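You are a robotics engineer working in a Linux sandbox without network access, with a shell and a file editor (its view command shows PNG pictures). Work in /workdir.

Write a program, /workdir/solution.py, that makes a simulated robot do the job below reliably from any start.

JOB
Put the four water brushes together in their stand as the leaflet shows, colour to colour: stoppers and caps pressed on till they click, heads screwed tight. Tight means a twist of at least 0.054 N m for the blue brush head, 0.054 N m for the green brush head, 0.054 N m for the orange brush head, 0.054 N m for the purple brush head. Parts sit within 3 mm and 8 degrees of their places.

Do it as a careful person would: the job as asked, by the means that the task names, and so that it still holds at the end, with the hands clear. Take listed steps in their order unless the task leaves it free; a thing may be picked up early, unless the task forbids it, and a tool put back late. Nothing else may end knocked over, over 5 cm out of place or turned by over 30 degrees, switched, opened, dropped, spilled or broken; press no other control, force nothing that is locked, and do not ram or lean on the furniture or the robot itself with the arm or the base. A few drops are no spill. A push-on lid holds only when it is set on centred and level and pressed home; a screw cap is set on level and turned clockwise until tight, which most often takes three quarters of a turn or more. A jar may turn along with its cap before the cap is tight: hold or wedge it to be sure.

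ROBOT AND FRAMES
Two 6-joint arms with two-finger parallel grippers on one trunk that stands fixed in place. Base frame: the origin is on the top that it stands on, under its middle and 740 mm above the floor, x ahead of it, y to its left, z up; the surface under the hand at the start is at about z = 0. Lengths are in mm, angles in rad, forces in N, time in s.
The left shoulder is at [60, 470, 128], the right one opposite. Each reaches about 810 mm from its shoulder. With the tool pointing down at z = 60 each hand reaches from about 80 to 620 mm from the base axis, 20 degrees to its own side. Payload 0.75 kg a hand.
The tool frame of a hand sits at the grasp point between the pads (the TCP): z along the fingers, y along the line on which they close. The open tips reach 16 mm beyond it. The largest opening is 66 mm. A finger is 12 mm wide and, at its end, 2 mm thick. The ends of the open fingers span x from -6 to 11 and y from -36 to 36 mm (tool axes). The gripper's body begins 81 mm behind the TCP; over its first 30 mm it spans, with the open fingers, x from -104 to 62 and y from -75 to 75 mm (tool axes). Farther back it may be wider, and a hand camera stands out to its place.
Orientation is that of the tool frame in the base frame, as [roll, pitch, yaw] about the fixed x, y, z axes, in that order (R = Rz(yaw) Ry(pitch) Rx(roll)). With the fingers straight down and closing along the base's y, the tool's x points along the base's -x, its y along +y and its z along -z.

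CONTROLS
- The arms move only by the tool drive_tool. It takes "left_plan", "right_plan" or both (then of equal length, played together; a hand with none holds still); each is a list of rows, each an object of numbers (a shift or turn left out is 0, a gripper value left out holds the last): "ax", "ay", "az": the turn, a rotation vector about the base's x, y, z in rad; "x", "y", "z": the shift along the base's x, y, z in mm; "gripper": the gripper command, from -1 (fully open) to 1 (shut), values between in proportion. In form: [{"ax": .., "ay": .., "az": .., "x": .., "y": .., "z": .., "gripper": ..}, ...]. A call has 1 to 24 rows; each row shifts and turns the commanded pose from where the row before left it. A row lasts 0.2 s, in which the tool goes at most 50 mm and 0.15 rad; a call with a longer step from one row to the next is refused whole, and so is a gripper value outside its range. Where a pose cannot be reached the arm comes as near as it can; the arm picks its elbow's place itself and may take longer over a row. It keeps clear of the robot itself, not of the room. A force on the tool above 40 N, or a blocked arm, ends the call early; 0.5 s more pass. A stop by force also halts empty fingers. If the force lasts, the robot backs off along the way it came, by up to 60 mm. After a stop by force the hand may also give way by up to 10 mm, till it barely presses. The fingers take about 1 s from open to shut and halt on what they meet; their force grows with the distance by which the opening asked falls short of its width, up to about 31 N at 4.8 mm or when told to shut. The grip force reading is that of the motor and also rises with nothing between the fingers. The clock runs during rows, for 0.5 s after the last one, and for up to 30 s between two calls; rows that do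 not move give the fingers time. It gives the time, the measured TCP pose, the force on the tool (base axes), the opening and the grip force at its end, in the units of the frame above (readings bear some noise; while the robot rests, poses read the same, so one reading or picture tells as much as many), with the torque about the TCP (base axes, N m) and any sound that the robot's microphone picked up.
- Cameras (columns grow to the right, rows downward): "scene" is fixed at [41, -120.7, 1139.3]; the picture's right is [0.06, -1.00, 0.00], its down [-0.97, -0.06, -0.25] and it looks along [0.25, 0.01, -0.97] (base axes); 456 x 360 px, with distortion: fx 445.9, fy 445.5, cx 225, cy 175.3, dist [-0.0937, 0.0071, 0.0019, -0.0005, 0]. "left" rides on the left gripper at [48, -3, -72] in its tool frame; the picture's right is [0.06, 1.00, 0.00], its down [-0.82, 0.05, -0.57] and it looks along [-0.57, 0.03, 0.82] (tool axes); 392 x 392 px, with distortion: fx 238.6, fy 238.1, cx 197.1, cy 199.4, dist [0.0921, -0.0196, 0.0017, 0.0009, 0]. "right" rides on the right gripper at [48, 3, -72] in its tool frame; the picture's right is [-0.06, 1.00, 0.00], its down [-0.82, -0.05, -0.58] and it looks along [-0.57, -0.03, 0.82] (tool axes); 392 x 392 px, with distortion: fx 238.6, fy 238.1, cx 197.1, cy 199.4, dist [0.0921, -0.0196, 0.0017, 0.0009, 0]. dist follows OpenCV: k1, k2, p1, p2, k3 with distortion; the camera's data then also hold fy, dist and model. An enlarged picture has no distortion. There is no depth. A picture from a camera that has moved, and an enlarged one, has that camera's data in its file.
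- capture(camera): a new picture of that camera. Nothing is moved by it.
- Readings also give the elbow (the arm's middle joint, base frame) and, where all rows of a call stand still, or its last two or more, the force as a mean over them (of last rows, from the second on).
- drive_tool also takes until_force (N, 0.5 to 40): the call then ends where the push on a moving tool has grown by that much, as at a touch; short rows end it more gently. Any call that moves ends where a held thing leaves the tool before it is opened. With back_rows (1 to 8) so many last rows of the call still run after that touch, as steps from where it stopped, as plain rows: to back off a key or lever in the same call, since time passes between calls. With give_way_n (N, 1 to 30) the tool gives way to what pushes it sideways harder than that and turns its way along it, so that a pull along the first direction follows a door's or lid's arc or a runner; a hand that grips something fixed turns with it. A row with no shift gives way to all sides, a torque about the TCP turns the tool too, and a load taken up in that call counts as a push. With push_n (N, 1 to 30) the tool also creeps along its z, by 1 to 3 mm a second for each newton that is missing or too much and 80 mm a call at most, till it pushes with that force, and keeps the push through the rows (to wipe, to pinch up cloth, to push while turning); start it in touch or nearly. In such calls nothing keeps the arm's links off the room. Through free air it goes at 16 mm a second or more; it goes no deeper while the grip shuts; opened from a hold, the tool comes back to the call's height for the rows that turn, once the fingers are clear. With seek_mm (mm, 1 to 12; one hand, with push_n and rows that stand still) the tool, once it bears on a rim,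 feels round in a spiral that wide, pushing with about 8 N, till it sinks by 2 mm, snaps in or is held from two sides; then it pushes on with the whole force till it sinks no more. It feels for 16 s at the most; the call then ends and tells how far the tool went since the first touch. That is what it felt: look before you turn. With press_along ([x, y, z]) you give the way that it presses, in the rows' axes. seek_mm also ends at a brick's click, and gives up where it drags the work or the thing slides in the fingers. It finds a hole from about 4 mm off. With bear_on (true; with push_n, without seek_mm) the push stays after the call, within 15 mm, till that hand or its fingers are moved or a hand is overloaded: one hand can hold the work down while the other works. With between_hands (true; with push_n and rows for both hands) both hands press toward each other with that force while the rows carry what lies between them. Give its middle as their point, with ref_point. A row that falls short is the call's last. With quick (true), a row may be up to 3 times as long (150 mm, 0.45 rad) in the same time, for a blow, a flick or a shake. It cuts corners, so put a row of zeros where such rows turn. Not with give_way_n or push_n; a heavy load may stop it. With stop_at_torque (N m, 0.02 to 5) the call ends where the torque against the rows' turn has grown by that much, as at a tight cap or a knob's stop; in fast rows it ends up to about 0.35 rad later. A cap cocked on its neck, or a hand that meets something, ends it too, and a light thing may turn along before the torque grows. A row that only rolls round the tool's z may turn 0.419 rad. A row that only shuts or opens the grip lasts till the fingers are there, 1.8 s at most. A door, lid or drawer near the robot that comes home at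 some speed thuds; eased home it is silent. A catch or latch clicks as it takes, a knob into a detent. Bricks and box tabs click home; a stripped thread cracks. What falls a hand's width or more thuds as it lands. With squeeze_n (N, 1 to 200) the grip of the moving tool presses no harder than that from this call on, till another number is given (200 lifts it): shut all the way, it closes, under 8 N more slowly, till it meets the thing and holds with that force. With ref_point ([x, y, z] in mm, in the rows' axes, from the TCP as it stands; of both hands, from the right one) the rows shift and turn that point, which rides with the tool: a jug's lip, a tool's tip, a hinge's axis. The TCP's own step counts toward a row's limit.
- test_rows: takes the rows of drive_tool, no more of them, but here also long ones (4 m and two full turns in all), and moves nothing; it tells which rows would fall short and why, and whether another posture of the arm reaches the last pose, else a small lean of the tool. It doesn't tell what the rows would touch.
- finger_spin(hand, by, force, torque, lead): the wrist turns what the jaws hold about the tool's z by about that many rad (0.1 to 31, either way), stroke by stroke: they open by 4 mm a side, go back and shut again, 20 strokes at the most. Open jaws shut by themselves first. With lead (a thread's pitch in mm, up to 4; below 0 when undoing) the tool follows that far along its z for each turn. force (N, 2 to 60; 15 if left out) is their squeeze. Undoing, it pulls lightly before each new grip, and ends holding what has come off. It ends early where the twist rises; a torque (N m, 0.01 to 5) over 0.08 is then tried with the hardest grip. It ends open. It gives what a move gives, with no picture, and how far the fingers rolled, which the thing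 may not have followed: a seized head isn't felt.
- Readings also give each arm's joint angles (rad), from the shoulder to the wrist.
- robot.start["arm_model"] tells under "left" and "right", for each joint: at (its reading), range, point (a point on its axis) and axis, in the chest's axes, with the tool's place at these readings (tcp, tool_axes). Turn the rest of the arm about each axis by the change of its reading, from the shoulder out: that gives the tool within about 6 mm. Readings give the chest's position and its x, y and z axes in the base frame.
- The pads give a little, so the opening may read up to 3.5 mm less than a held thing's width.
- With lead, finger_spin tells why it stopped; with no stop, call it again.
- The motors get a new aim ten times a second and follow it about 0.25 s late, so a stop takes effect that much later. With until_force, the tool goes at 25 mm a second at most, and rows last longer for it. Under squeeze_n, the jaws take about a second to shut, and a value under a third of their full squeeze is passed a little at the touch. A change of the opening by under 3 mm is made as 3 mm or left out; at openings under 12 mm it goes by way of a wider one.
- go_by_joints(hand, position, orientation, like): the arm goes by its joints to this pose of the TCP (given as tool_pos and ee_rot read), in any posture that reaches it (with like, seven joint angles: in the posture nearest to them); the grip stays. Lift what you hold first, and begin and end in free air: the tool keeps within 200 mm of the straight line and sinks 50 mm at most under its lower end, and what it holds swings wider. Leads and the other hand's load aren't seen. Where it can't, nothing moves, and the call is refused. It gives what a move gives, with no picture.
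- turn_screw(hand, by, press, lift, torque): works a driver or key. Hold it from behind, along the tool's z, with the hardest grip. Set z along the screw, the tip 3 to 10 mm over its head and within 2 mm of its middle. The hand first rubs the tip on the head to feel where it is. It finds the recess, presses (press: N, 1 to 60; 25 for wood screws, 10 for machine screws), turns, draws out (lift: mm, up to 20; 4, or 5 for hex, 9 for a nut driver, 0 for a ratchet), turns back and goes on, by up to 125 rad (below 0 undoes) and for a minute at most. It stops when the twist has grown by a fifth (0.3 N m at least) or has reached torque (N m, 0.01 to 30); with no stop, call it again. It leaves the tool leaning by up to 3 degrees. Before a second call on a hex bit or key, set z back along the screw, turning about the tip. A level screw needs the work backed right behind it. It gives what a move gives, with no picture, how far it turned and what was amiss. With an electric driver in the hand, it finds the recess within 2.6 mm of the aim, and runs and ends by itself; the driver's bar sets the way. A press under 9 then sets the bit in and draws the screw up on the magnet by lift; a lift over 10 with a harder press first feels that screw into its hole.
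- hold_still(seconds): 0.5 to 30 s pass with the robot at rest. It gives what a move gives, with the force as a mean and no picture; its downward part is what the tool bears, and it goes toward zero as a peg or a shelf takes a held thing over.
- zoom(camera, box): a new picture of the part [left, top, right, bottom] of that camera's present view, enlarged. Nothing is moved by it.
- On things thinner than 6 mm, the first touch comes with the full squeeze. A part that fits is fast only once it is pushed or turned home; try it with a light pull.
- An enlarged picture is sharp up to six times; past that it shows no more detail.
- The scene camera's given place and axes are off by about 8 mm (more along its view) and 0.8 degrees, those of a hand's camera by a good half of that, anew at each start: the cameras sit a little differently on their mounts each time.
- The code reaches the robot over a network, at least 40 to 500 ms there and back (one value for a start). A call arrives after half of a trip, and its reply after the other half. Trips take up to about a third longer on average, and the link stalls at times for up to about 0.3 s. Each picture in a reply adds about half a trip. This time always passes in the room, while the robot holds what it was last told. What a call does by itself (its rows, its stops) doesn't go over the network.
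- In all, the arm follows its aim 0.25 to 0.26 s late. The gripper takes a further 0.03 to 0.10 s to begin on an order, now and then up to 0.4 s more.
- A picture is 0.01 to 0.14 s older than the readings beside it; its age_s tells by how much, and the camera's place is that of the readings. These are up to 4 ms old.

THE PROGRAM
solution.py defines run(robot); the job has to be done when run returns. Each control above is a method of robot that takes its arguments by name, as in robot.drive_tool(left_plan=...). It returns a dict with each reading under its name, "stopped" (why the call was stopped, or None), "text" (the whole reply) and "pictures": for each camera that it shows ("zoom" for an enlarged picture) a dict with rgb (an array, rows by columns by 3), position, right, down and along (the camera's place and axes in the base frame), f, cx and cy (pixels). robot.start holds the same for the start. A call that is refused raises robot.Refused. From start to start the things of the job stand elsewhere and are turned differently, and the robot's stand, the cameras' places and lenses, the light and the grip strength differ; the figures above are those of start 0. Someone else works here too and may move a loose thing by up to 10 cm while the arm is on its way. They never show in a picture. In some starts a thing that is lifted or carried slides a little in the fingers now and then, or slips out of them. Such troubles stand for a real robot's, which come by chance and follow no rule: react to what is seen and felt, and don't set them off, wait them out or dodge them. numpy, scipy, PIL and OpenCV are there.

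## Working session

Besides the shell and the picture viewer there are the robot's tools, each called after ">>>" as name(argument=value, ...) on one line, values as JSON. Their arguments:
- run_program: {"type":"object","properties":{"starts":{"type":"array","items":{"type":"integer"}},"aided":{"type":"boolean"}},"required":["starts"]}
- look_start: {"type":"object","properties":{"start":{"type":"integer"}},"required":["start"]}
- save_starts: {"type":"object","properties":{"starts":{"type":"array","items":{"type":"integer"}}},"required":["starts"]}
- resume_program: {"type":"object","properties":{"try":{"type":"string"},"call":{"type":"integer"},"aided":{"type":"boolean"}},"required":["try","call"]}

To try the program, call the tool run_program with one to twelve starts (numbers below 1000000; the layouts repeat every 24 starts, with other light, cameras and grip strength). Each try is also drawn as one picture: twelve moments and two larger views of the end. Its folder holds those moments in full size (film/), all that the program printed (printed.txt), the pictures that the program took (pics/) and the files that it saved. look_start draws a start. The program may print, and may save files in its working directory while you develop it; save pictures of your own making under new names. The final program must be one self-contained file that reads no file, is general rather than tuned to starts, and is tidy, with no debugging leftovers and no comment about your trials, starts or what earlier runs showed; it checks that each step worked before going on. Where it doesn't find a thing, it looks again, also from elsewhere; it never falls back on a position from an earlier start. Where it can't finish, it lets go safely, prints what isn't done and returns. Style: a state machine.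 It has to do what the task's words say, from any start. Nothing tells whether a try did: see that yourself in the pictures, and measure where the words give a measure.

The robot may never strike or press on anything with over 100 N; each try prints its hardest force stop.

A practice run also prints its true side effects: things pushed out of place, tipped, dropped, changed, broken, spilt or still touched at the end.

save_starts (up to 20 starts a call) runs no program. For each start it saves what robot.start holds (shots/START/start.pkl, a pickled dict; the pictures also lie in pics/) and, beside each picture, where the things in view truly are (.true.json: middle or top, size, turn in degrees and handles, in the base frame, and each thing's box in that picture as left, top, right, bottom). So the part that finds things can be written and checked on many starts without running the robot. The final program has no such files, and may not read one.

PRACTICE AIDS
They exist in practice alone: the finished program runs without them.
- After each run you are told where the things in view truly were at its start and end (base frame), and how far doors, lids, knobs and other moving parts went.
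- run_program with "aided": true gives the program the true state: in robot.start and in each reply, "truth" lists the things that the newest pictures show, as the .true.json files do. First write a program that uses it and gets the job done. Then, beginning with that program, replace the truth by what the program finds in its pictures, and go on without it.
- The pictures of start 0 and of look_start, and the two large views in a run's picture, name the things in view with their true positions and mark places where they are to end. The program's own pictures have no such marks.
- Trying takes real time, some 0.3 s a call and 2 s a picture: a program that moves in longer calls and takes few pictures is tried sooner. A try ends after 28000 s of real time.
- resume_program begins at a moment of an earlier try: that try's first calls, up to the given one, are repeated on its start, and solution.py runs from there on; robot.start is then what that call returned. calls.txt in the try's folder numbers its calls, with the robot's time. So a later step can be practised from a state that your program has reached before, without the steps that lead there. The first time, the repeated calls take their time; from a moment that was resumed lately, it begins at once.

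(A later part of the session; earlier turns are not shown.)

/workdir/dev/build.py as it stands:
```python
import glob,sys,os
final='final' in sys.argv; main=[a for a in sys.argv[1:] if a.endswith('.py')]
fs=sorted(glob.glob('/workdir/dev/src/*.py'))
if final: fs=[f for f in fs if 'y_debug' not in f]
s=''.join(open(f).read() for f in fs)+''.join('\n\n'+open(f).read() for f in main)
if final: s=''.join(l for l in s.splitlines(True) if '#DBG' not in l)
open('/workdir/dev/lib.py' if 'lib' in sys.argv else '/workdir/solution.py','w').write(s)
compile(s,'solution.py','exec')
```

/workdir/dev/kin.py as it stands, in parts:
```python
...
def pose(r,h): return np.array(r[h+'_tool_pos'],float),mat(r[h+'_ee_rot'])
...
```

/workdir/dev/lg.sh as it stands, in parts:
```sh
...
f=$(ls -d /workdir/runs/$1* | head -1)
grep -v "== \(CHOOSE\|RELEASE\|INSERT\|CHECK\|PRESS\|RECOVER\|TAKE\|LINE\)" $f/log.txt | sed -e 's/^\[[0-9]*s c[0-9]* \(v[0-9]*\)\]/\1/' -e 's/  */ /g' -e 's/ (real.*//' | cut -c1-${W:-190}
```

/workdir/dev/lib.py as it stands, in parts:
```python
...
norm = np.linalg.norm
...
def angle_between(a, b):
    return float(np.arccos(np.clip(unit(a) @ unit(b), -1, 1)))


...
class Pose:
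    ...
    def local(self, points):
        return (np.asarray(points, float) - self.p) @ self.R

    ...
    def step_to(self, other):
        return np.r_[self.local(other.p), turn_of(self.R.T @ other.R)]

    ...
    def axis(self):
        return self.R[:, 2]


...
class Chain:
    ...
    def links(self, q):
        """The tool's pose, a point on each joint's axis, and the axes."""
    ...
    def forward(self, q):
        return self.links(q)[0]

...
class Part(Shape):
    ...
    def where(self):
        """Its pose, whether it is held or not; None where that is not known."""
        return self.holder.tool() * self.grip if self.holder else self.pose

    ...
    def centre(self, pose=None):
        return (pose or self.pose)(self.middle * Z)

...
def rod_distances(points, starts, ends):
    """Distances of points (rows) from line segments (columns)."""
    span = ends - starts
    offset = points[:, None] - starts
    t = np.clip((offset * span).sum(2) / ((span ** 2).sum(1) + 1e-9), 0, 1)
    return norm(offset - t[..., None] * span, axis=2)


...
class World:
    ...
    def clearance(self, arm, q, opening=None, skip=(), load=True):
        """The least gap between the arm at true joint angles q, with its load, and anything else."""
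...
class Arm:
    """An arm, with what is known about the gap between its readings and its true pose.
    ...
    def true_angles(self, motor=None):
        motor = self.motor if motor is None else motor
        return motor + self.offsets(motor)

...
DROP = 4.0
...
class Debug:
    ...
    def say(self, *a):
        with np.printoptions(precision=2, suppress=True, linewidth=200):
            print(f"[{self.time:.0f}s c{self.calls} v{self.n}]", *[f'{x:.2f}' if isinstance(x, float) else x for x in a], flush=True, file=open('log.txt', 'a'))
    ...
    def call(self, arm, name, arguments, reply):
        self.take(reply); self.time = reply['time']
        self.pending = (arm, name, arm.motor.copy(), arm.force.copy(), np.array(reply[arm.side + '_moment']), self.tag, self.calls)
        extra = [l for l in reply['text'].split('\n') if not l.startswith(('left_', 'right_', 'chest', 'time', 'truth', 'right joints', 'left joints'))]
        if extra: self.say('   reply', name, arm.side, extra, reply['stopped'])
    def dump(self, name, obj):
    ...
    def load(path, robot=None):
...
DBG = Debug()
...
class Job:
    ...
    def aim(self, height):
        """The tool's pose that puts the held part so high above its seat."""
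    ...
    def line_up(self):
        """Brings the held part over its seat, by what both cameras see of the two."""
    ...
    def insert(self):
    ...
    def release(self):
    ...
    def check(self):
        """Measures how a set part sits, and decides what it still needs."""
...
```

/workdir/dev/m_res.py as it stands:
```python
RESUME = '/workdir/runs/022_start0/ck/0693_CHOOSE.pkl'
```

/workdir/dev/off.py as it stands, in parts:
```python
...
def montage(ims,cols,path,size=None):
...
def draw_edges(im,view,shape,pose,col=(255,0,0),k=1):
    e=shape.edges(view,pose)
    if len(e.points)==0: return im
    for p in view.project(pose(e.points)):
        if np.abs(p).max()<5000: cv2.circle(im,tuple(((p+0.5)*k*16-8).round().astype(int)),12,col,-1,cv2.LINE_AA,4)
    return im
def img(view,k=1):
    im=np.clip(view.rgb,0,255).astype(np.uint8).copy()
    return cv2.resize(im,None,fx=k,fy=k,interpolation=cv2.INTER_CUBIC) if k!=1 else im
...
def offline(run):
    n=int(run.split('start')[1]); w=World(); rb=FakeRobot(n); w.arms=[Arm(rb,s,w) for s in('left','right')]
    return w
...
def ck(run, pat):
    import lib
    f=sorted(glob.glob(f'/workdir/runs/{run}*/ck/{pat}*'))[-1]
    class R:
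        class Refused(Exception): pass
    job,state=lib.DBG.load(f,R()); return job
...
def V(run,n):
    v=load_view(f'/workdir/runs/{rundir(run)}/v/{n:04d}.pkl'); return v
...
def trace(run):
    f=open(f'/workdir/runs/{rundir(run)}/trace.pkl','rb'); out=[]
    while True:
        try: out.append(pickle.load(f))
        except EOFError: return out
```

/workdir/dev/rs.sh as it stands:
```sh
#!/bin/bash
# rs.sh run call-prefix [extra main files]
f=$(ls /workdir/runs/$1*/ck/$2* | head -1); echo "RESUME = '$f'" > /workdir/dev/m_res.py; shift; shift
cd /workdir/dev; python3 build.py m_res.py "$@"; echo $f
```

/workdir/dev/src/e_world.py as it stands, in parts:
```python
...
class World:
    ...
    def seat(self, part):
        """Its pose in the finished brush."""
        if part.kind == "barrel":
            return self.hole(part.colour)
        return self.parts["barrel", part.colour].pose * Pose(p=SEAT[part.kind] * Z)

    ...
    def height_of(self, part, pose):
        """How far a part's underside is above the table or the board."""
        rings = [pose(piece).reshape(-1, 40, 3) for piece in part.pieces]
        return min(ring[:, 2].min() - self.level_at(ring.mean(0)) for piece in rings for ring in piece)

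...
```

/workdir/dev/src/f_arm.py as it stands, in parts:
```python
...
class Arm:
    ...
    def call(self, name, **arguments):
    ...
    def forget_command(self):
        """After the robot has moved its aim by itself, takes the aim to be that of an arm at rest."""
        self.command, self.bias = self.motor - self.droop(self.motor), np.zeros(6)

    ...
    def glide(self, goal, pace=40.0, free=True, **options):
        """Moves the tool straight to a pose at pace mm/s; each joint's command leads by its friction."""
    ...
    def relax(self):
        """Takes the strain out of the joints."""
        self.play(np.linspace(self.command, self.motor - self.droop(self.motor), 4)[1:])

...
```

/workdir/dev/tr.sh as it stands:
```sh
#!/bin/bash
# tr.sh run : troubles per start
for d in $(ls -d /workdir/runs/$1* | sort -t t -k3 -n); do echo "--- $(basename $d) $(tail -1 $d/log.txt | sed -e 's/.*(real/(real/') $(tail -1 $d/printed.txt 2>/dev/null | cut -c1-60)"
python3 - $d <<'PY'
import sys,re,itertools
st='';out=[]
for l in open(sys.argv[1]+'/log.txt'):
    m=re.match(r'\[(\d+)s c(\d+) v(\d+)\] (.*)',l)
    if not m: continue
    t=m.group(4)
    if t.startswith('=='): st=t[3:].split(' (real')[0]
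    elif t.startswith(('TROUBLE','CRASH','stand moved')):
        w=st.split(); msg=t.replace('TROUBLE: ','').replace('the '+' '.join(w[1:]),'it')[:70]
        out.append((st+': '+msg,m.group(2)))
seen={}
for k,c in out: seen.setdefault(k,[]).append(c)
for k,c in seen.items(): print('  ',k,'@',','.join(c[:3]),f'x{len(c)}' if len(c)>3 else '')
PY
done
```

```bash
cd /workdir/dev && cat > lw.sh <<'EOF'
#!/bin/bash
# lw.sh run from to : log window by call number
f=$(ls -d /workdir/runs/$1 /workdir/runs/$1_* 2>/dev/null | head -1)
awk -v a=$2 -v b=$3 '{c=$2; sub("c","",c); if (c+0>=a && c+0<=b) print}' $f/log.txt | grep -v "stops so far" | grep -v "== \(CHOOSE\|RELEASE\|INSERT\|PRESS\|RECOVER\)" | sed -e 's/^\[[0-9]*s \(c[0-9]* v[0-9]*\)\]/\1/' -e 's/  */ /g' -e 's/ (real.*//' | cut -c1-${W:-170} | uniq
EOF
chmod +x lw.sh; sed -i "s#glob.glob(f'/workdir/runs/{run}\*/ck/{pat}\*'))\[-1\]#glob.glob(f'/workdir/runs/{rundir(run)}/ck/{pat}*'))[-1]#; s#^def rundir(run):.*#def rundir(run): return run if os.path.isdir('/workdir/runs/'+run) else os.path.basename(sorted(glob.glob(f'/workdir/runs/{run}*'))[0])#" off.py
./lw.sh 024_start1 236 250 | head -20; ./lw.sh 024_start2 228 239 | head -14; ./lw.sh 024_start8 1120 1132 | head -24; grep -h "stops so far\|hardest press" ../runs/024_start*/log.txt | grep -v "None$" | cut -c1-330
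```

```text
c238 v59 noted ['purple barrel'] unknown [] leads 3
c241 v60 measured purple barrel 0.96 294 [-2.28 0.17 -0.02] [ 0.9 0.43 -0. ]
c241 v60 height -0.06
c241 v60 plan left 1 22.00 50 30.00 0.34 1.09 [ 2.5 0. 10.54] [0.62 0.17 2.19 0.39 1.02 0.82]
c241 v60 == TAKE purple barrel
c244 v61 aimed purple barrel 0.99 154 [-0.25 -0.02 -0.51] [ 0. 0. -0.07]
c247 v61 shut 19.80 29.00 [ 0.13 -0.68 -0.62] [ 0.69 -1.74 4.26]
c249 v61 == LINE_UP purple barrel
c249 v61 travel: the arm refused a move (it found no way there; nothing moved)
c249 v61 TROUBLE: no clear way
c249 v61 == LINE_UP purple barrel
c249 v61 travel: the arm refused a move (it found no way there; nothing moved)
c249 v61 TROUBLE: no clear way
c249 v61 == LINE_UP purple barrel
c249 v61 travel: the arm refused a move (it found no way there; nothing moved)
c249 v61 TROUBLE: no clear way
c249 v61 == LAY_ASIDE purple barrel
c229 v59 measured purple barrel 0.94 277 [ 1.47 0.58 -2.33] [ 0.84 -0.54 -0. ]
c229 v59 height -2.49
c229 v59 plan left 1 12.00 50 30.00 0.90 1.82 [ 2.5 0. 10.08] [ 0.51 0.45 1.68 0. 1.22 -0.06]
c229 v59 == TAKE purple barrel
c232 v60 aimed purple barrel 1.00 156 [-0.51 0.86 0.49] [-0. 0. -2.48]
c236 v60 shut 19.80 32.90 [-2.9 -3.47 -0.55] [-0.87 1.91 7.47]
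c238 v60 == LINE_UP purple barrel
c238 v60 travel: the arm refused a move (it found no way there; nothing moved)
c238 v60 TROUBLE: no clear way
c238 v60 == LINE_UP purple barrel
c238 v60 travel: the arm refused a move (it found no way there; nothing moved)
c238 v60 TROUBLE: no clear way
c238 v60 == LINE_UP purple barrel
c238 v60 travel: the arm refused a move (it found no way there; nothing moved)
c1120 v207 measured green cap 0.65 136 [ 2.11 7.91 -0.62] [-0.64 0.76 0.03]
c1120 v207 height -1.31
c1120 v207 plan left 1 2.00 28 27.00 3.18 3.49 [ 2.5 0. 13.1] [ 0.72 0.86 0.97 -2.72 -1.39 -0.23]
c1120 v207 == TAKE green cap
c1125 v208 aimed green cap 0.95 82 [-0.57 -0.47 -1.62] [ 0.05 0.03 -1.21]
c1128 v208 shut 16.50 28.00 [ 0.61 -0.14 -0.04] [ 4.86 -4.04 4.5 ]
c1130 v208 == LINE_UP green cap
c1131 v208 travel: the arm refused a move (it found no way there; nothing moved)
c1131 v208 TROUBLE: no clear way
c1131 v208 == LINE_UP green cap
c1131 v208 travel: the arm refused a move (it found no way there; nothing moved)
c1131 v208 TROUBLE: no clear way
c1131 v208 == LINE_UP green cap
c1131 v208 travel: the arm refused a move (it found no way there; nothing moved)
c1131 v208 TROUBLE: no clear way
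c1131 v208 == LAY_ASIDE green cap
c1132 v208 travel: the arm refused a move (it found no way there; nothing moved)
c1132 v208 TROUBLE: no clear way
c1132 v208 == LINE_UP green cap
c1132 v208 travel: the arm refused a move (it found no way there; nothing moved)
c1132 v208 TROUBLE: no clear way
c1132 v208 == LINE_UP green cap
c1132 v208 travel: the arm refused a move (it found no way there; nothing moved)
c1132 v208 TROUBLE: no clear way
[1806s c1222 v222]    reply drive_tool right ['stops so far: 1, the hardest at 43 N', 'stopped in row 8 (right hand): the force on the tool passed its limit at 43 N (the readings are from after the stop); the commanded pose is now the measured one'] stopped in row 8 (right hand): the force on the tool passed its limit at 43 N (t
[1955s c1304 v230]    reply drive_tool right ['stops so far: 2, the hardest at 44 N', 'stopped in row 8 (right hand): the force on the tool passed its limit at 44 N (the readings are from after the stop); the commanded pose is now the measured one'] stopped in row 8 (right hand): the force on the tool passed its limit at 44 N (t
[1776s c1216 v303]    reply drive_tool right ['stops so far: 1, the hardest at 42 N', 'stopped in row 8 (right hand): the force on the tool passed its limit at 42 N (the readings are from after the stop); the commanded pose is now the measured one'] stopped in row 8 (right hand): the force on the tool passed its limit at 42 N (t
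[1892s c1277 v309]    reply drive_tool right ['stops so far: 2, the hardest at 42 N', 'stopped in row 8 (right hand): the force on the tool passed its limit at 40 N (the readings are from after the stop); the commanded pose is now the measured one'] stopped in row 8 (right hand): the force on the tool passed its limit at 40 N (t
[1933s c1298 v311]    reply drive_tool right ['stops so far: 3, the hardest at 49 N', 'stopped in row 7 (right hand): the force on the tool passed its limit at 49 N (the readings are from after the stop); the commanded pose is now the measured one'] stopped in row 7 (right hand): the force on the tool passed its limit at 49 N (t
[2096s c1383 v319]    reply drive_tool right ['stops so far: 4, the hardest at 49 N', 'stopped in row 7 (right hand): the force on the tool passed its limit at 44 N (the readings are from after the stop); the commanded pose is now the measured one'] stopped in row 7 (right hand): the force on the tool passed its limit at 44 N (t
[1649s c1067 v211]    reply drive_tool right ['stops so far: 1, the hardest at 46 N', 'stopped in row 5 (right hand): the force on the tool passed its limit at 46 N (the readings are from after the stop); the commanded pose is now the measured one'] stopped in row 5 (right hand): the force on the tool passed its limit at 46 N (t
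[1688s c1088 v213]    reply drive_tool right ['stops so far: 2, the hardest at 46 N', 'stopped in row 5 (right hand): the force on the tool passed its limit at 43 N (the readings are from after the stop); the commanded pose is now the measured one'] stopped in row 5 (right hand): the force on the tool passed its limit at 43 N (t
[1729s c1110 v215]    reply drive_tool right ['stops so far: 3, the hardest at 46 N', 'stopped in row 6 (right hand): the force on the tool passed its limit at 45 N (the readings are from after the stop); the commanded pose is now the measured one'] stopped in row 6 (right hand): the force on the tool passed its limit at 45 N (t
[1809s c1152 v219]    reply drive_tool right ['stops so far: 4, the hardest at 46 N', 'stopped in row 5 (right hand): the force on the tool passed its limit at 42 N (the readings are from after the stop); the commanded pose is now the measured one'] stopped in row 5 (right hand): the force on the tool passed its limit at 42 N (t
[1848s c1134 v234]    reply drive_tool right ['stops so far: 1, the hardest at 46 N', 'stopped in row 7 (right hand): the force on the tool passed its limit at 46 N (the readings are from after the stop); the commanded pose is now the measured one'] stopped in row 7 (right hand): the force on the tool passed its limit at 46 N (t
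[2051s c1238 v244]    reply drive_tool right ['stops so far: 2, the hardest at 46 N', 'stopped in row 4 (right hand): the force on the tool passed its limit at 42 N (the readings are from after the stop); the commanded pose is now the measured one'] stopped in row 4 (right hand): the force on the tool passed its limit at 42 N (t
[2090s c1258 v246]    reply drive_tool right ['stops so far: 3, the hardest at 46 N', 'stopped in row 6 (right hand): the force on the tool passed its limit at 40 N (the readings are from after the stop); the commanded pose is now the measured one'] stopped in row 6 (right hand): the force on the tool passed its limit at 40 N (t
[2134s c1280 v248]    reply drive_tool right ['stops so far: 4, the hardest at 48 N', 'stopped in row 7 (right hand): the force on the tool passed its limit at 48 N (the readings are from after the stop); the commanded pose is now the measured one'] stopped in row 7 (right hand): the force on the tool passed its limit at 48 N (t
[502s c361 v83]    reply go_by_joints right ['the right upper arm leant on something, up to 55 N', 'hardest press of base, trunk or arm so far: 55 N', 'stops so far: 1', 'stopped (right hand): the arm was blocked (upper arm on something outside); the commanded pose is now the measured one'] stopped (right hand): the arm was bloc
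[843s c574 v120]    reply drive_tool left ['hardest press of base, trunk or arm so far: 55 N', 'stops so far: 1', 'stopped in row 17 (left hand): the torque grew by the amount asked; the commanded pose is now the measured one'] stopped in row 17 (left hand): the torque grew by the amount asked; the commanded pose is now the meas
[850s c578 v120]    reply drive_tool left ['hardest press of base, trunk or arm so far: 55 N', 'stops so far: 1', 'stopped in row 4 (left hand): the torque grew by the amount asked; the commanded pose is now the measured one'] stopped in row 4 (left hand): the torque grew by the amount asked; the commanded pose is now the measur
[982s c649 v129]    reply drive_tool left ['hardest press of base, trunk or arm so far: 55 N', 'stops so far: 1', 'stopped in row 18 (left hand): the torque grew by the amount asked; the commanded pose is now the measured one'] stopped in row 18 (left hand): the torque grew by the amount asked; the commanded pose is now the meas
[994s c656 v129]    reply drive_tool left ['hardest press of base, trunk or arm so far: 55 N', 'stops so far: 1', 'stopped in row 7 (left hand): the held thing left the tool; the commanded pose is now the measured one'] stopped in row 7 (left hand): the held thing left the tool; the commanded pose is now the measured one
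[1006s c663 v129]    reply drive_tool left ['hardest press of base, trunk or arm so far: 55 N', 'stops so far: 1', 'stopped in row 7 (left hand): the held thing left the tool; the commanded pose is now the measured one'] stopped in row 7 (left hand): the held thing left the tool; the commanded pose is now the measured one
[1017s c670 v129]    reply drive_tool left ['hardest press of base, trunk or arm so far: 55 N', 'stops so far: 1', 'stopped in row 5 (left hand): the torque grew by the amount asked; the commanded pose is now the measured one'] stopped in row 5 (left hand): the torque grew by the amount asked; the commanded pose is now the measu
[1027s c676 v129]    reply drive_tool left ['hardest press of base, trunk or arm so far: 55 N', 'stops so far: 1', 'stopped in row 7 (left hand): the held thing left the tool; the commanded pose is now the measured one'] stopped in row 7 (left hand): the held thing left the tool; the commanded pose is now the measured one
[1040s c684 v129]    reply drive_tool left ['hardest press of base, trunk or arm so far: 55 N', 'stops so far: 1', 'stopped in row 4 (left hand): the torque grew by the amount asked; the commanded pose is now the measured one'] stopped in row 4 (left hand): the torque grew by the amount asked; the commanded pose is now the measu
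[1052s c692 v129]    reply drive_tool left ['hardest press of base, trunk or arm so far: 55 N', 'stops so far: 1', 'stopped in row 5 (left hand): the torque grew by the amount asked; the commanded pose is now the measured one'] stopped in row 5 (left hand): the torque grew by the amount asked; the commanded pose is now the measu
[1183s c762 v138]    reply drive_tool right ['hardest press of base, trunk or arm so far: 55 N', 'stops so far: 1', 'stopped in row 19 (right hand): the torque grew by the amount asked; the commanded pose is now the measured one'] stopped in row 19 (right hand): the torque grew by the amount asked; the commanded pose is now the 
[1197s c770 v138]    reply drive_tool right ['hardest press of base, trunk or arm so far: 55 N', 'stops so far: 1', 'stopped in row 6 (right hand): the held thing left the tool; the commanded pose is now the measured one'] stopped in row 6 (right hand): the held thing left the tool; the commanded pose is now the measured one
[1208s c778 v138]    reply drive_tool right ['hardest press of base, trunk or arm so far: 55 N', 'stops so far: 1', 'stopped in row 3 (right hand): the torque grew by the amount asked; the commanded pose is now the measured one'] stopped in row 3 (right hand): the torque grew by the amount asked; the commanded pose is now the me
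[1218s c786 v138]    reply drive_tool right ['hardest press of base, trunk or arm so far: 55 N', 'stops so far: 1', 'stopped in row 4 (right hand): the torque grew by the amount asked; the commanded pose is now the measured one'] stopped in row 4 (right hand): the torque grew by the amount asked; the commanded pose is now the me
[1347s c853 v147]    reply drive_tool right ['hardest press of base, trunk or arm so far: 55 N', 'stops so far: 1', 'stopped in row 18 (right hand): the torque grew by the amount asked; the commanded pose is now the measured one'] stopped in row 18 (right hand): the torque grew by the amount asked; the commanded pose is now the 
[1367s c865 v147]    reply drive_tool right ['hardest press of base, trunk or arm so far: 55 N', 'stops so far: 1', 'stopped in row 4 (right hand): the torque grew by the amount asked; the commanded pose is now the measured one'] stopped in row 4 (right hand): the torque grew by the amount asked; the commanded pose is now the me
[1375s c871 v147]    reply drive_tool right ['hardest press of base, trunk or arm so far: 55 N', 'stops so far: 1', 'stopped in row 4 (right hand): the torque grew by the amount asked; the commanded pose is now the measured one'] stopped in row 4 (right hand): the torque grew by the amount asked; the commanded pose is now the me
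[1410s c896 v152]    reply drive_tool right ['hardest press of base, trunk or arm so far: 55 N', 'stops so far: 2, the hardest at 40 N', 'stopped in row 1 (right hand): the force on the tool passed its limit at 40 N (the readings are from after the stop); the commanded pose is now the measured one'] stopped in row 1 (right hand)
```

```bash
cd /workdir/dev && sed -i "s/'right joints', 'left joints'))\]/'right joints', 'left joints', 'stops so far', 'hardest press'))]/; s/if extra: self.say('   reply', name, arm.side, extra, reply\['stopped'\])/if extra: self.say('   reply', name, arm.side, [e.replace('; the commanded pose is now the measured one', '') for e in extra])/" src/y_debug.py && python3 build.py lib && cat > t1.py <<'EOF'
from off import *
import lib
np.set_printoptions(precision=2,suppress=True,linewidth=200)
class Stop(Exception): pass
def ana(arm,a,b):
    P=np.array([arm.chain.forward(a+t*(b-a)).p for t in np.linspace(0,1,30)])
    dev=rod_distances(P,P[:1],P[-1:]).max(); sink=min(P[0,2],P[-1,2])-P[:,2].min()
    gap=min(arm.world.clearance(arm,a+t*(b-a)) for t in np.linspace(0,1,30))
    print('  ',arm.side,a,b,'dev %.0f sink %.0f gap %.0f'%(dev,sink,gap))
for run,c in (('1','0249'),('1','0532'),('2','0238'),('2','0631'),('3','0871'),('4','0197'),('5','0457'),('8','0469'),('8','1131'),('8','1132'),('11','0663'),('12','0155')):
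    job=ck('024_start'+run,c+'_LINE_UP'); print(run,c,job.part.name)
    def swing(self,q):
        ana(self,self.true_angles(),q); raise Stop
    Arm.swing=swing
    try: job.line_up()
    except Stop: pass
    except Trouble as t: print(t)
EOF
python3 t1.py
```

```text
1 0249 purple barrel
   left [0.62 0.07 2.14 0.36 1.17 0.89] [ 1.3  -0.4   2.19 -2.04 -0.41  1.92] dev 168 sink 2 gap 30
1 0532 green head
   right [ 0.77 -0.12  2.31  0.36  0.68  2.24] [ 1.06  0.19  1.94  1.72  0.58 -2.01] dev 11 sink 0 gap 27
2 0238 purple barrel
   left [ 0.5   0.38  1.64 -0.    1.32 -0.06] [ 1.28  0.02  1.88 -1.06 -0.25  1.01] dev 124 sink 0 gap 37
2 0631 green cap
   right [0.19 0.12 1.25 0.31 2.11 0.8 ] [ 0.61  0.51  1.49  1.44  1.77 -2.01] dev 16 sink 0 gap 39
3 0871 green cap
no clear way
4 0197 orange barrel
   right [1.18 0.9  0.71 0.03 1.58 1.35] [ 0.92 -0.15  2.21 -1.11 -0.83  0.91] dev 165 sink 0 gap 21
5 0457 orange stopper
   right [-0.2   0.04  2.18  0.5   0.97  1.33] [ 0.53  0.34  1.73  1.21  1.41 -2.05] dev 44 sink 0 gap 16
8 0469 blue stopper
   right [ 0.47  0.12  1.21 -0.12  2.08  2.72] [ 1.41  0.65  1.32 -1.47  1.1  -1.25] dev 95 sink 0 gap 35
8 1131 green cap
   left [ 0.71  0.59  0.84 -2.72 -1.75 -0.08] [ 1.4   0.59  1.33 -1.53  1.57  1.93] dev 189 sink 1 gap 19
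8 1132 green cap
   left [ 0.72  0.35  1.24 -1.9  -0.35  0.52] [ 1.4   0.59  1.33 -1.53  1.57  1.93] dev 51 sink 0 gap 40
11 0663 purple head
   right [ 0.82 -0.34  1.54 -0.77  1.44  0.79] [ 1.3   0.64  1.29 -1.41  1.23 -1.27] dev 57 sink 0 gap 20
12 0155 green barrel
   left [ 0.37 -0.1   2.33  0.3   1.18  0.68] [ 1.06  0.26  2.    2.02  0.53 -2.3 ] dev 18 sink 0 gap 35
```

```bash
cd /workdir/dev && cat > t1.py <<'EOF'
from off import *
np.set_printoptions(precision=2,suppress=True,linewidth=200)
w=offline('024_start1'); ch={a.side:a.chain for a in w.arms}
def feat(side,a,b):
    T=[ch[side].forward(a+t*(b-a)) for t in np.linspace(0,1,30)]
    P=np.array([t.p for t in T]); dev=rod_distances(P,P[:1],P[-1:]).max()
    tot=norm(T[0].step_to(T[-1])[3:]); path=sum(norm(x.step_to(y)[3:]) for x,y in zip(T,T[1:]))
    up0=T[0].R.T@Z; up1=T[-1].R.T@Z
    tilt=[angle_between(t.R@up0,Z) for t in T]; tilt1=[angle_between(t.R@up1,Z) for t in T]
    return [dev,tot,path,tilt[-1],max(tilt),max(tilt1),np.abs(b-a).max(), max(t.axis[2] for t in T)]
ok=[];free=[]
for s in range(1,13):
    last={};held={}
    for side,cmd,name,motor,force,mom,tag,n in trace(f'024_start{s}'):
        if tag.startswith('TAKE'): held={side:1}
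        if tag.startswith(('RELEASE','INSPECT')): held={}
        if name=='go_by_joints' and side in last:
            (ok if side in held and tag.startswith(('LINE','LAY')) else free).append(feat(side,last[side],cmd))
        last[side]=cmd
ok=np.array(ok);free=np.array(free)
print('dev tot path tilt_end tilt_max tilt1_max dq axis_up'); 
for A in ok,free: print(len(A),np.percentile(A,90,0),A.max(0))
print('excess tilt',np.sort(ok[:,4]-ok[:,3])[-12:])
R=[('left',[0.62,0.07,2.14,0.36,1.17,0.89],[1.3,-0.4,2.19,-2.04,-0.41,1.92]),('right',[0.77,-0.12,2.31,0.36,0.68,2.24],[1.06,0.19,1.94,1.72,0.58,-2.01]),('left',[0.5,0.38,1.64,0,1.32,-0.06],[1.28,0.02,1.88,-1.06,-0.25,1.01]),
('right',[0.19,0.12,1.25,0.31,2.11,0.8],[0.61,0.51,1.49,1.44,1.77,-2.01]),('right',[1.18,0.9,0.71,0.03,1.58,1.35],[0.92,-0.15,2.21,-1.11,-0.83,0.91]),('right',[-0.2,0.04,2.18,0.5,0.97,1.33],[0.53,0.34,1.73,1.21,1.41,-2.05]),
('right',[0.47,0.12,1.21,-0.12,2.08,2.72],[1.41,0.65,1.32,-1.47,1.1,-1.25]),('left',[0.71,0.59,0.84,-2.72,-1.75,-0.08],[1.4,0.59,1.33,-1.53,1.57,1.93]),('left',[0.72,0.35,1.24,-1.9,-0.35,0.52],[1.4,0.59,1.33,-1.53,1.57,1.93]),
('right',[0.82,-0.34,1.54,-0.77,1.44,0.79],[1.3,0.64,1.29,-1.41,1.23,-1.27]),('left',[0.37,-0.1,2.33,0.3,1.18,0.68],[1.06,0.26,2,2.02,0.53,-2.3])]
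for s,a,b in R: print(np.array(feat(s,np.array(a),np.array(b))))
EOF
python3 t1.py
```

```text
dev tot path tilt_end tilt_max tilt1_max dq axis_up
436 [47.08  2.03  2.12  1.53  1.53  1.53  2.04 -0.33] [130.91   3.12   4.73   1.87   1.87   1.87   4.86   0.03]
2463 [47.63  2.42  2.56  1.12  1.13  1.13  2.59 -0.46] [161.68   3.14   5.61   2.01   2.01   2.01   4.79   0.36]
excess tilt [0.03 0.03 0.03 0.06 0.07 0.09 0.11 0.11 0.23 0.25 0.32 0.48]
[168.     2.47   2.86   1.58   1.66   1.58   2.4   -0.29]
[10.85  2.96  3.48  1.56  1.56  1.66  4.25 -0.37]
[123.73   1.77   2.12   1.57   1.57   1.57   1.57  -0.2 ]
[16.5   3.02  3.21  1.98  1.98  2.03  2.81 -0.03]
[165.31   2.27   2.38   1.58   1.58   1.58   2.41  -0.03]
[43.33  2.57  3.84  1.58  1.58  1.66  3.38 -0.38]
[95.68  1.68  5.32  1.6   1.6   1.86  3.97 -0.26]
[188.87   2.68   3.69   1.55   1.55   1.74   3.32   0.  ]
[50.27  1.85  1.92  1.36  1.36  1.36  1.92 -0.04]
[56.24  3.07  3.09  2.2   2.2   2.2   2.06 -0.26]
[17.68  2.38  2.54  1.55  1.55  1.57  2.98 -0.38]
```

```bash
cd /workdir/dev && ./lw.sh 024_start7 355 366 | cut -c1-200; cat > t1.py <<'EOF'
from off import *
np.set_printoptions(precision=2,suppress=True,linewidth=200)
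for t in trace('024_start7'):
    if 357<=t[-1]<=363: print(t[0],t[2],t[1],t[3],t[4],t[-1])
job=ck('024_start7','0359'); a=job.world.arms[1]; q=job.plan.above; T,P,_=a.chain.links(q); print(q,P[1:4],T.p)
EOF
ls ../runs/024_start7/ck | grep "^03[56]"; python3 t1.py
```

```text
c356 v82 noted [] unknown [] leads 3
c359 v83 measured green stopper 0.82 136 [ 2.97 2.34 -0.44] [-0.19 -0.98 0.02]
c359 v83 height -0.44
c359 v83 plan right -1 15.00 16 21.00 2.49 2.76 [ 2.5 0. 12.01] [ 1.1 -0.4 2.77 0.13 0.54 -0.38]
c359 v83 == TAKE green stopper
c361 v83 travel: a move fell short (stopped (right hand): the arm was blocked (upper arm on something outside); the commanded pose is now the measured one)
c361 v83 TROUBLE: a move fell short (stopped (right hand): the arm was blocked (upper arm on something outside); the commanded pose is now the measured one)
c361 v83 == INSPECT green stopper
c364 v84 noted ['green stopper'] unknown [] leads 3
0352_CHOOSE.pkl
0352_INSPECT.pkl
0359_TAKE.pkl
0361_CHOOSE.pkl
0361_INSPECT.pkl
0361_RECOVER.pkl
0367_TAKE.pkl
right go_by_joints [ 0.9  -0.1   2.19  0.24  1.41 -1.94] [ 0.9  -0.09  2.21  0.24  1.41 -1.94] [-5.5 -4.3 -1.1] 357
right hold_still [ 0.9  -0.1   2.19  0.24  1.41 -1.94] [ 0.9  -0.09  2.21  0.24  1.41 -1.94] [-4.87 -4.42 -0.92] 358
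right drive_tool [ 0.9  -0.1   2.19  0.24  1.41 -1.94] [ 0.9  -0.09  2.21  0.24  1.41 -1.94] [-3.85 -4.33 -1.08] 360
right go_by_joints [ 1.08 -0.48  2.63  0.08  0.85 -0.48] [ 1.08 -0.47  2.64  0.08  0.85 -0.48] [-0.3  1.7 -0.4] 361
right go_by_joints [ 1.22 -0.37  2.38 -0.03  1.12 -0.45] [ 1.21 -0.36  2.4  -0.02  1.12 -0.45] [-2.3 -5.6 -1.7] 362
right hold_still [ 1.22 -0.37  2.38 -0.03  1.12 -0.45] [ 1.21 -0.36  2.4  -0.02  1.12 -0.45] [-1.73 -5.66 -2.42] 363
[ 1.1  -0.56  2.68  0.09  0.79 -0.34] [[  60.   -470.    128.  ]
 [  11.38 -566.33  414.19]
 [ 126.6  -338.04  257.31]] [ 135.57 -290.98   63.39]
```

```bash
cd /workdir/dev && cat > t1.py <<'EOF'
import json,glob
for s in range(24):
    d={}
    for f in glob.glob(f'/workdir/shots/{s}/pics/*.true.json'):
        j=json.load(open(f)); j=j if isinstance(j,list) else j.get('things',j)
        for t in j: d[t['name']]=t.get('centre') or t.get('middle')
    print(s,[(k[:6],[round(x) for x in v[:2]]) for k,v in d.items() if k in('pink eraser','pocket brush','blotting block','leaflet','little water cup')])
EOF
python3 t1.py; python3 - <<'EOF'
import sys; sys.path.insert(0,'/workdir/dev')
from off import *
ims=[cv2.imread(f'/workdir/shots/{s}/pics/000_scene.png')[...,::-1] for s in (7,9,11,0,13,20)]
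montage(ims,3,'/workdir/my/m.png')
EOF
```

```text
0 []
1 []
2 []
3 []
4 [('blotti', [390, 455]), ('little', [390, 525]), ('pink e', [310, 445])]
5 []
6 []
7 [('blotti', [390, 455])]
8 [('blotti', [390, 455])]
9 [('leafle', [538, 20])]
10 []
11 []
12 []
13 [('leafle', [619, -16])]
14 [('little', [390, 475])]
15 []
16 [('leafle', [613, -35])]
17 [('leafle', [624, -15]), ('pink e', [310, 445])]
18 []
19 []
20 []
21 []
22 []
23 []
```

View /workdir/my/m.png

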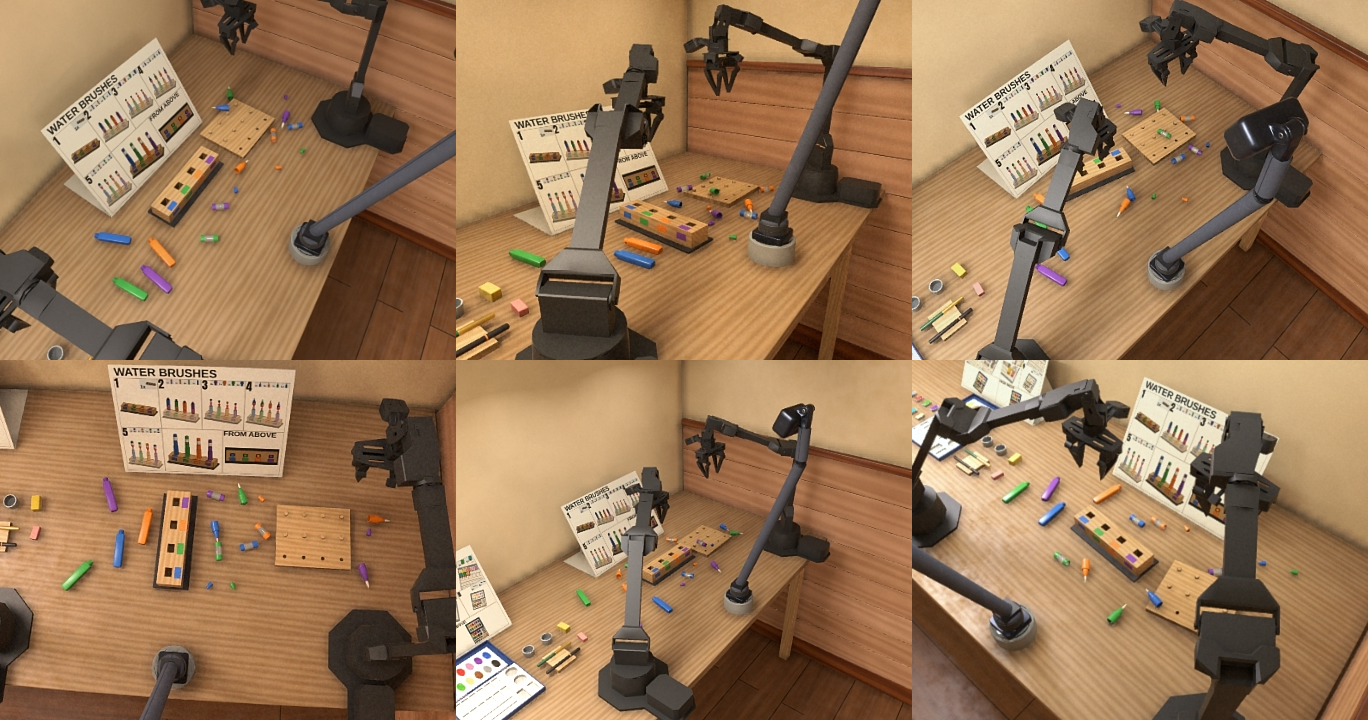

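```bash
cd /workdir/dev
cat > t1.py <<'EOF'
from off import *
np.set_printoptions(precision=2,suppress=True,linewidth=200)
ims=[]
for s,c in ((1,388),(2,308),(4,372),(5,637),(11,274),(12,334)):
    run=f'024_start{s}'; job=ck(run,f'{c:04d}_RECOVER'); p=job.part
    n=[int(l.split()[2][1:-1]) for l in open(f'/workdir/runs/{run}/log.txt') if f' c{c} ' in l][0]
    print(s,p.name,p.centre(),p.pose.axis,job.world.height_of(p,p.pose),'leaflet',job.world.leaflet.p,'board',job.world.board and job.world.board.local(p.centre()))
    for k in (n-1,n):
        v=V(run,k); im=draw_edges(img(v),v,p,p.pose); cv2.putText(im,f'{s}',(3,14),0,0.5,(255,255,255),1); ims.append(im)
montage(ims,4,'/workdir/my/m.png',330)
EOF
python3 t1.py
```

```text
1 orange stopper [ 109.46 -364.22    6.07] [-0.88  0.47  0.03] 0.0 leaflet [502.29  76.19  -0.01] board [  87.44 -226.89    5.89]
2 blue stopper [ 533.24 -309.4     6.01] [-0.51  0.86 -0.  ] 0.0 leaflet [526.48 -62.37   0.02] board [ 35.16 188.71   5.4 ]
4 green stopper [ 118.74 -365.07    6.12] [ 0.96 -0.28 -0.02] 0.0 leaflet [484.18  47.22   0.03] board [  91.05 -213.51    6.47]
5 orange head [ 365.36 -242.51   24.23] [-0.6   0.8  -0.06] -1.7763568394002505e-15 leaflet [503.66  50.25   0.03] board [-33.73  31.51  22.85]
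11 blue stopper [ 207.1  -420.32    6.41] [-0.63  0.77 -0.09] 0.0 leaflet [495.61 -54.46   0.02] board [  95.6  -132.67    6.65]
12 orange stopper [ 464.42 -324.09    6.02] [ 0.1  1.  -0. ] 0.0 leaflet [520.96  12.12   0.  ] board [ 44.08 128.07   6.09]
```

View /workdir/my/m.png

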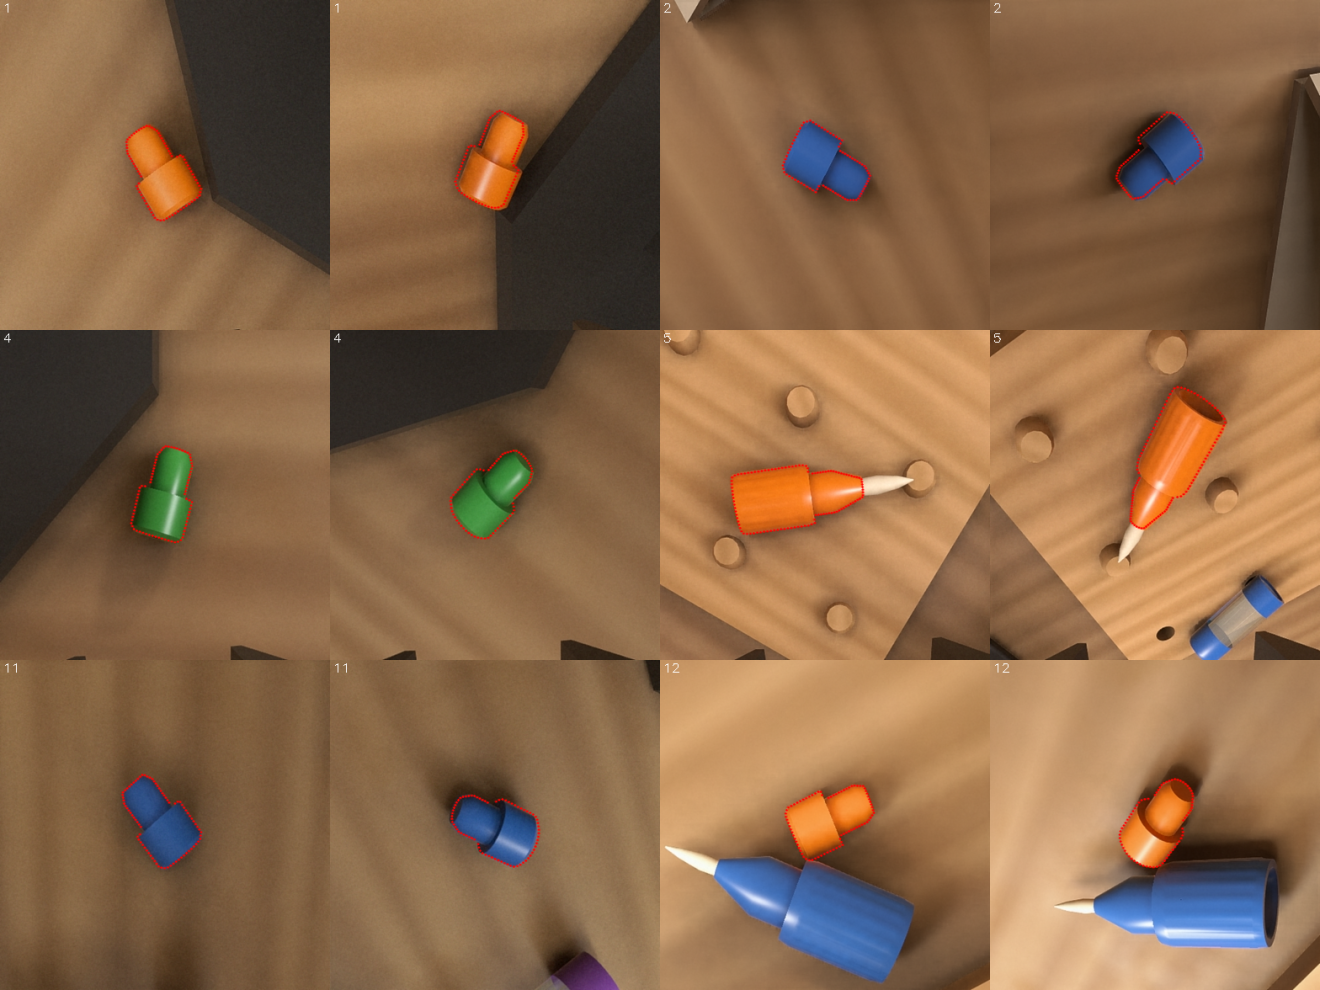

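```bash
cd /workdir/dev && ./lw.sh 024_start10 190 200 | grep -v "==" | tail -4; ./lw.sh 024_start10 268 300 | grep -v "==" | head -32; ./lw.sh 024_start7 192 226 | grep -v "=="| head -30
```

```text
c198 v53 grip 0.92 187 [-0.1 -0.38 -0.71 -0.41 0.12 -0.57] at [3.24 0.02 9.95]
c198 v53 stand 0.38 21 [ 0.61 0.02 0.01 -0.01 0.01 0.03]
c198 v53 TROUBLE: the stand is not where it was
c270 v70 grip 0.73 144 [ 0.18 -0.1 -1.51 -0.36 -0.04 -1.14] at [ 3.86 0.15 10.66]
c270 v70 stand 0.66 65 [ 0.99 0.22 0.32 -0.03 0.04 0.24]
c270 v70 miss [ 1.29 -2.03 -2.98] 0.38
c273 v70 settled [ 0.03 0.37 -1.57] 3
c274 v70 stage 21.00 [ 1.14 1.52 29.48] [0.3 0.8 6.5] 19.70
c276 v70 TROUBLE: the purple barrel is caught on a rim
c279 v72 grip 0.80 160 [-0.17 -0.01 0.28 0.01 0.11 -0.63] at [2.2 0.08 9.99]
c279 v72 stand 0.65 61 [ 0.6 -0.07 0.17 -0.04 0.06 0.25]
c279 v72 miss [-0.49 -0.13 -7.95] 0.08
c282 v72 settled [-0.32 -0. 1.22] 3
c283 v72 stage 21.00 [ 1.88 1.02 29.74] [ 2.1 -19. -0.2] 19.70
c285 v72 TROUBLE: the purple barrel is caught on a rim
c288 v74 grip 0.78 156 [-0.11 -0.07 0.05 0.05 0.09 -0.47] at [ 2.37 0.05 10.18]
c288 v74 stand 0.68 64 [ 0.7 0.08 0.23 -0.04 0.06 0.21]
c288 v74 miss [ 0.43 -0.44 -9.09] 0.34
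c289 v74 settled [ 0.29 -0.24 -1.1 ] 1
c290 v74 stage 21.00 [ 1.42 1.21 29.83] [ 0.9 -3.8 5.9] 19.70
c292 v74 TROUBLE: the purple barrel is caught on a rim
c195 v52 grip 0.79 161 [-0.02 0.73 -0.86 -0.82 0.15 -0.83] at [ 3.39 0.12 10.19]
c195 v52 stand 0.51 44 [ 1. 0.23 0.03 -0.01 -0.01 -0.04]
c195 v52 miss [-0.6 -2.08 -6.6 ] 0.96
c197 v52 settled [ 0.26 -0.22 0.88] 2
c198 v52 stage 21.00 [-0.08 0.28 26.82] [-1.1 0.9 6.2] 19.70
c200 v52 TROUBLE: the orange barrel is caught on a rim
c203 v54 grip 0.80 164 [ 0.03 -0.04 -0.21 -0.06 -0.09 -0.73] at [2.83 0.07 9.85]
c203 v54 stand 0.51 44 [ 1.31 0.41 0.14 -0.01 -0.02 -0.02]
c203 v54 miss [ 1.48 -0.91 -8.05] 0.35
c205 v54 settled [ 0.33 -0.54 0.74] 2
c206 v54 stage 21.00 [ 0.38 1.01 28.31] [-1.7 1.2 7.5] 19.70
c208 v54 TROUBLE: the orange barrel is caught on a rim
c211 v56 grip 0.80 166 [-0.02 0.09 -0.05 0.2 -0.01 -0.66] at [2.65 0.05 9.84]
c211 v56 stand 0.51 41 [ 1.3 0.37 0.17 -0.01 -0.03 0. ]
c211 v56 miss [ 0.39 -0.49 -9.58] 0.16
c215 v56 settled [-0.4 0.28 -0.1 ] 4
c216 v56 stage 21.00 [-0.2 0.34 26.66] [-1.6 4.1 7.4] 19.70
c218 v56 TROUBLE: the orange barrel is caught on a rim
```

```bash
cd /workdir/dev && cat > t1.py <<'EOF'
from off import *
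np.set_printoptions(precision=2,suppress=True,linewidth=200)
ims=[]
for s,c,ns in ((10,'0198_RECOVER',(52,53)),(10,'0282_INSERT',(71,72)),(7,'0205_INSERT',(53,54))):
    run=f'024_start{s}'; job=ck(run,c); p=job.part; w=job.world
    for k in ns:
        v=V(run,k); im=draw_edges(img(v),v,w.stand_shape,w.stand); ims.append(im)
montage(ims,3,'/workdir/my/m.png',440)
EOF
python3 t1.py
```

```text
(no output)
```

View /workdir/my/m.png

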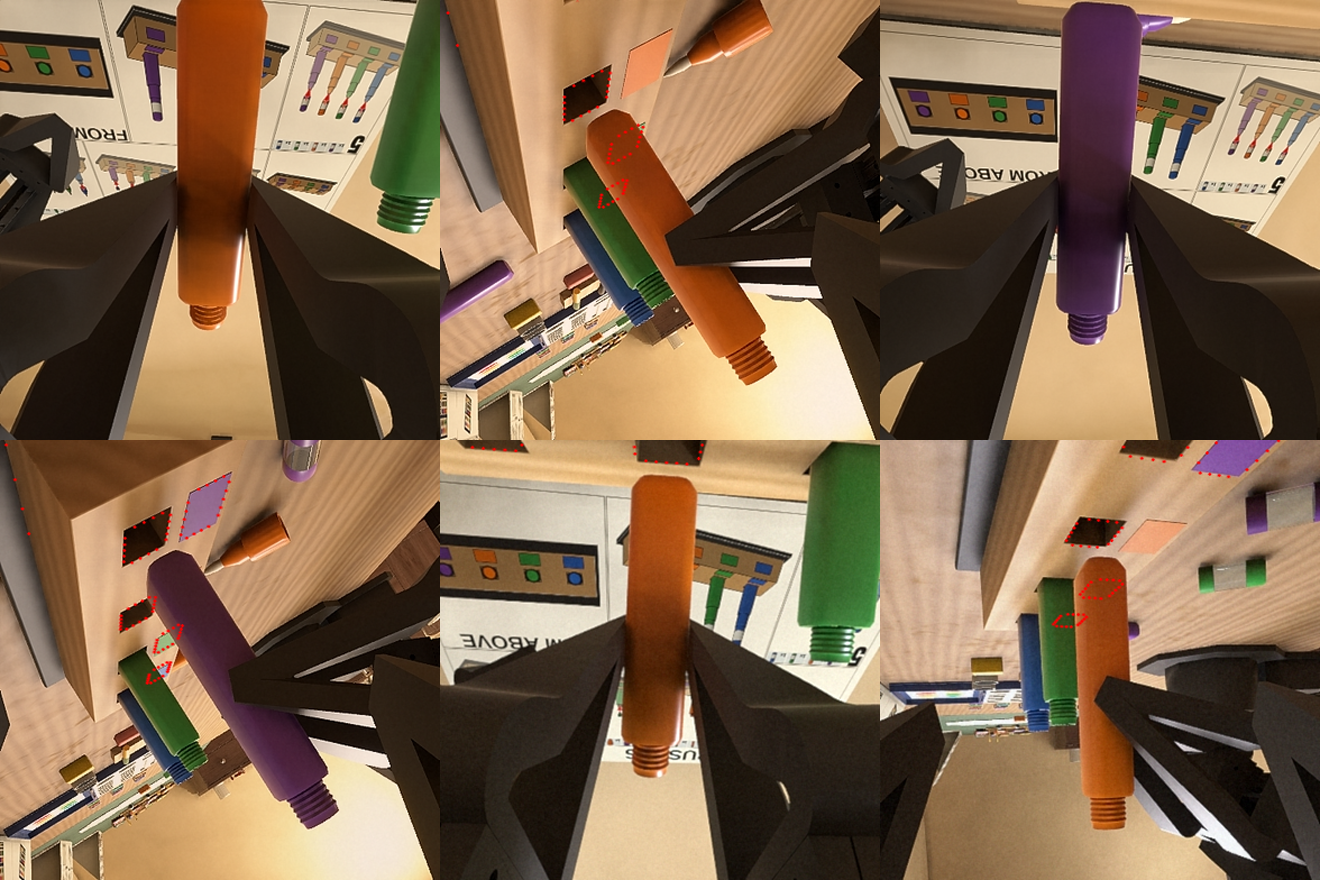

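```bash
cd /workdir/dev && cat > m_x.py <<'EOF'
def MAIN(job, state):
    arm, part = job.arm, job.part
    arm.glide(job.aim(21), 20, free=False)
    DBG.say("stage", job.seat.local(part.where().p), arm.force)
    arm.relax()
    r = arm.call("drive_tool", **{arm.side + "_plan": [{"x": 0}] * 2}, push_n=8, seek_mm=4, press_along=(-job.seat.axis).tolist())
    DBG.say("seek", job.seat.local(part.where().p), arm.force, r["time"], job.seat.step_to(part.where())[3:] * 57)
    arm.forget_command()
    before = arm.motor.copy()
    arm.glide(job.aim(DROP), 20, free=False)
    DBG.say("stage", job.seat.local(part.where().p), arm.force)
    arm.relax()
    job.release(); job.check()
EOF
./rs.sh 024_start10 0282_INSERT m_x.py
```

```text
/workdir/runs/024_start10/ck/0282_INSERT.pkl
```

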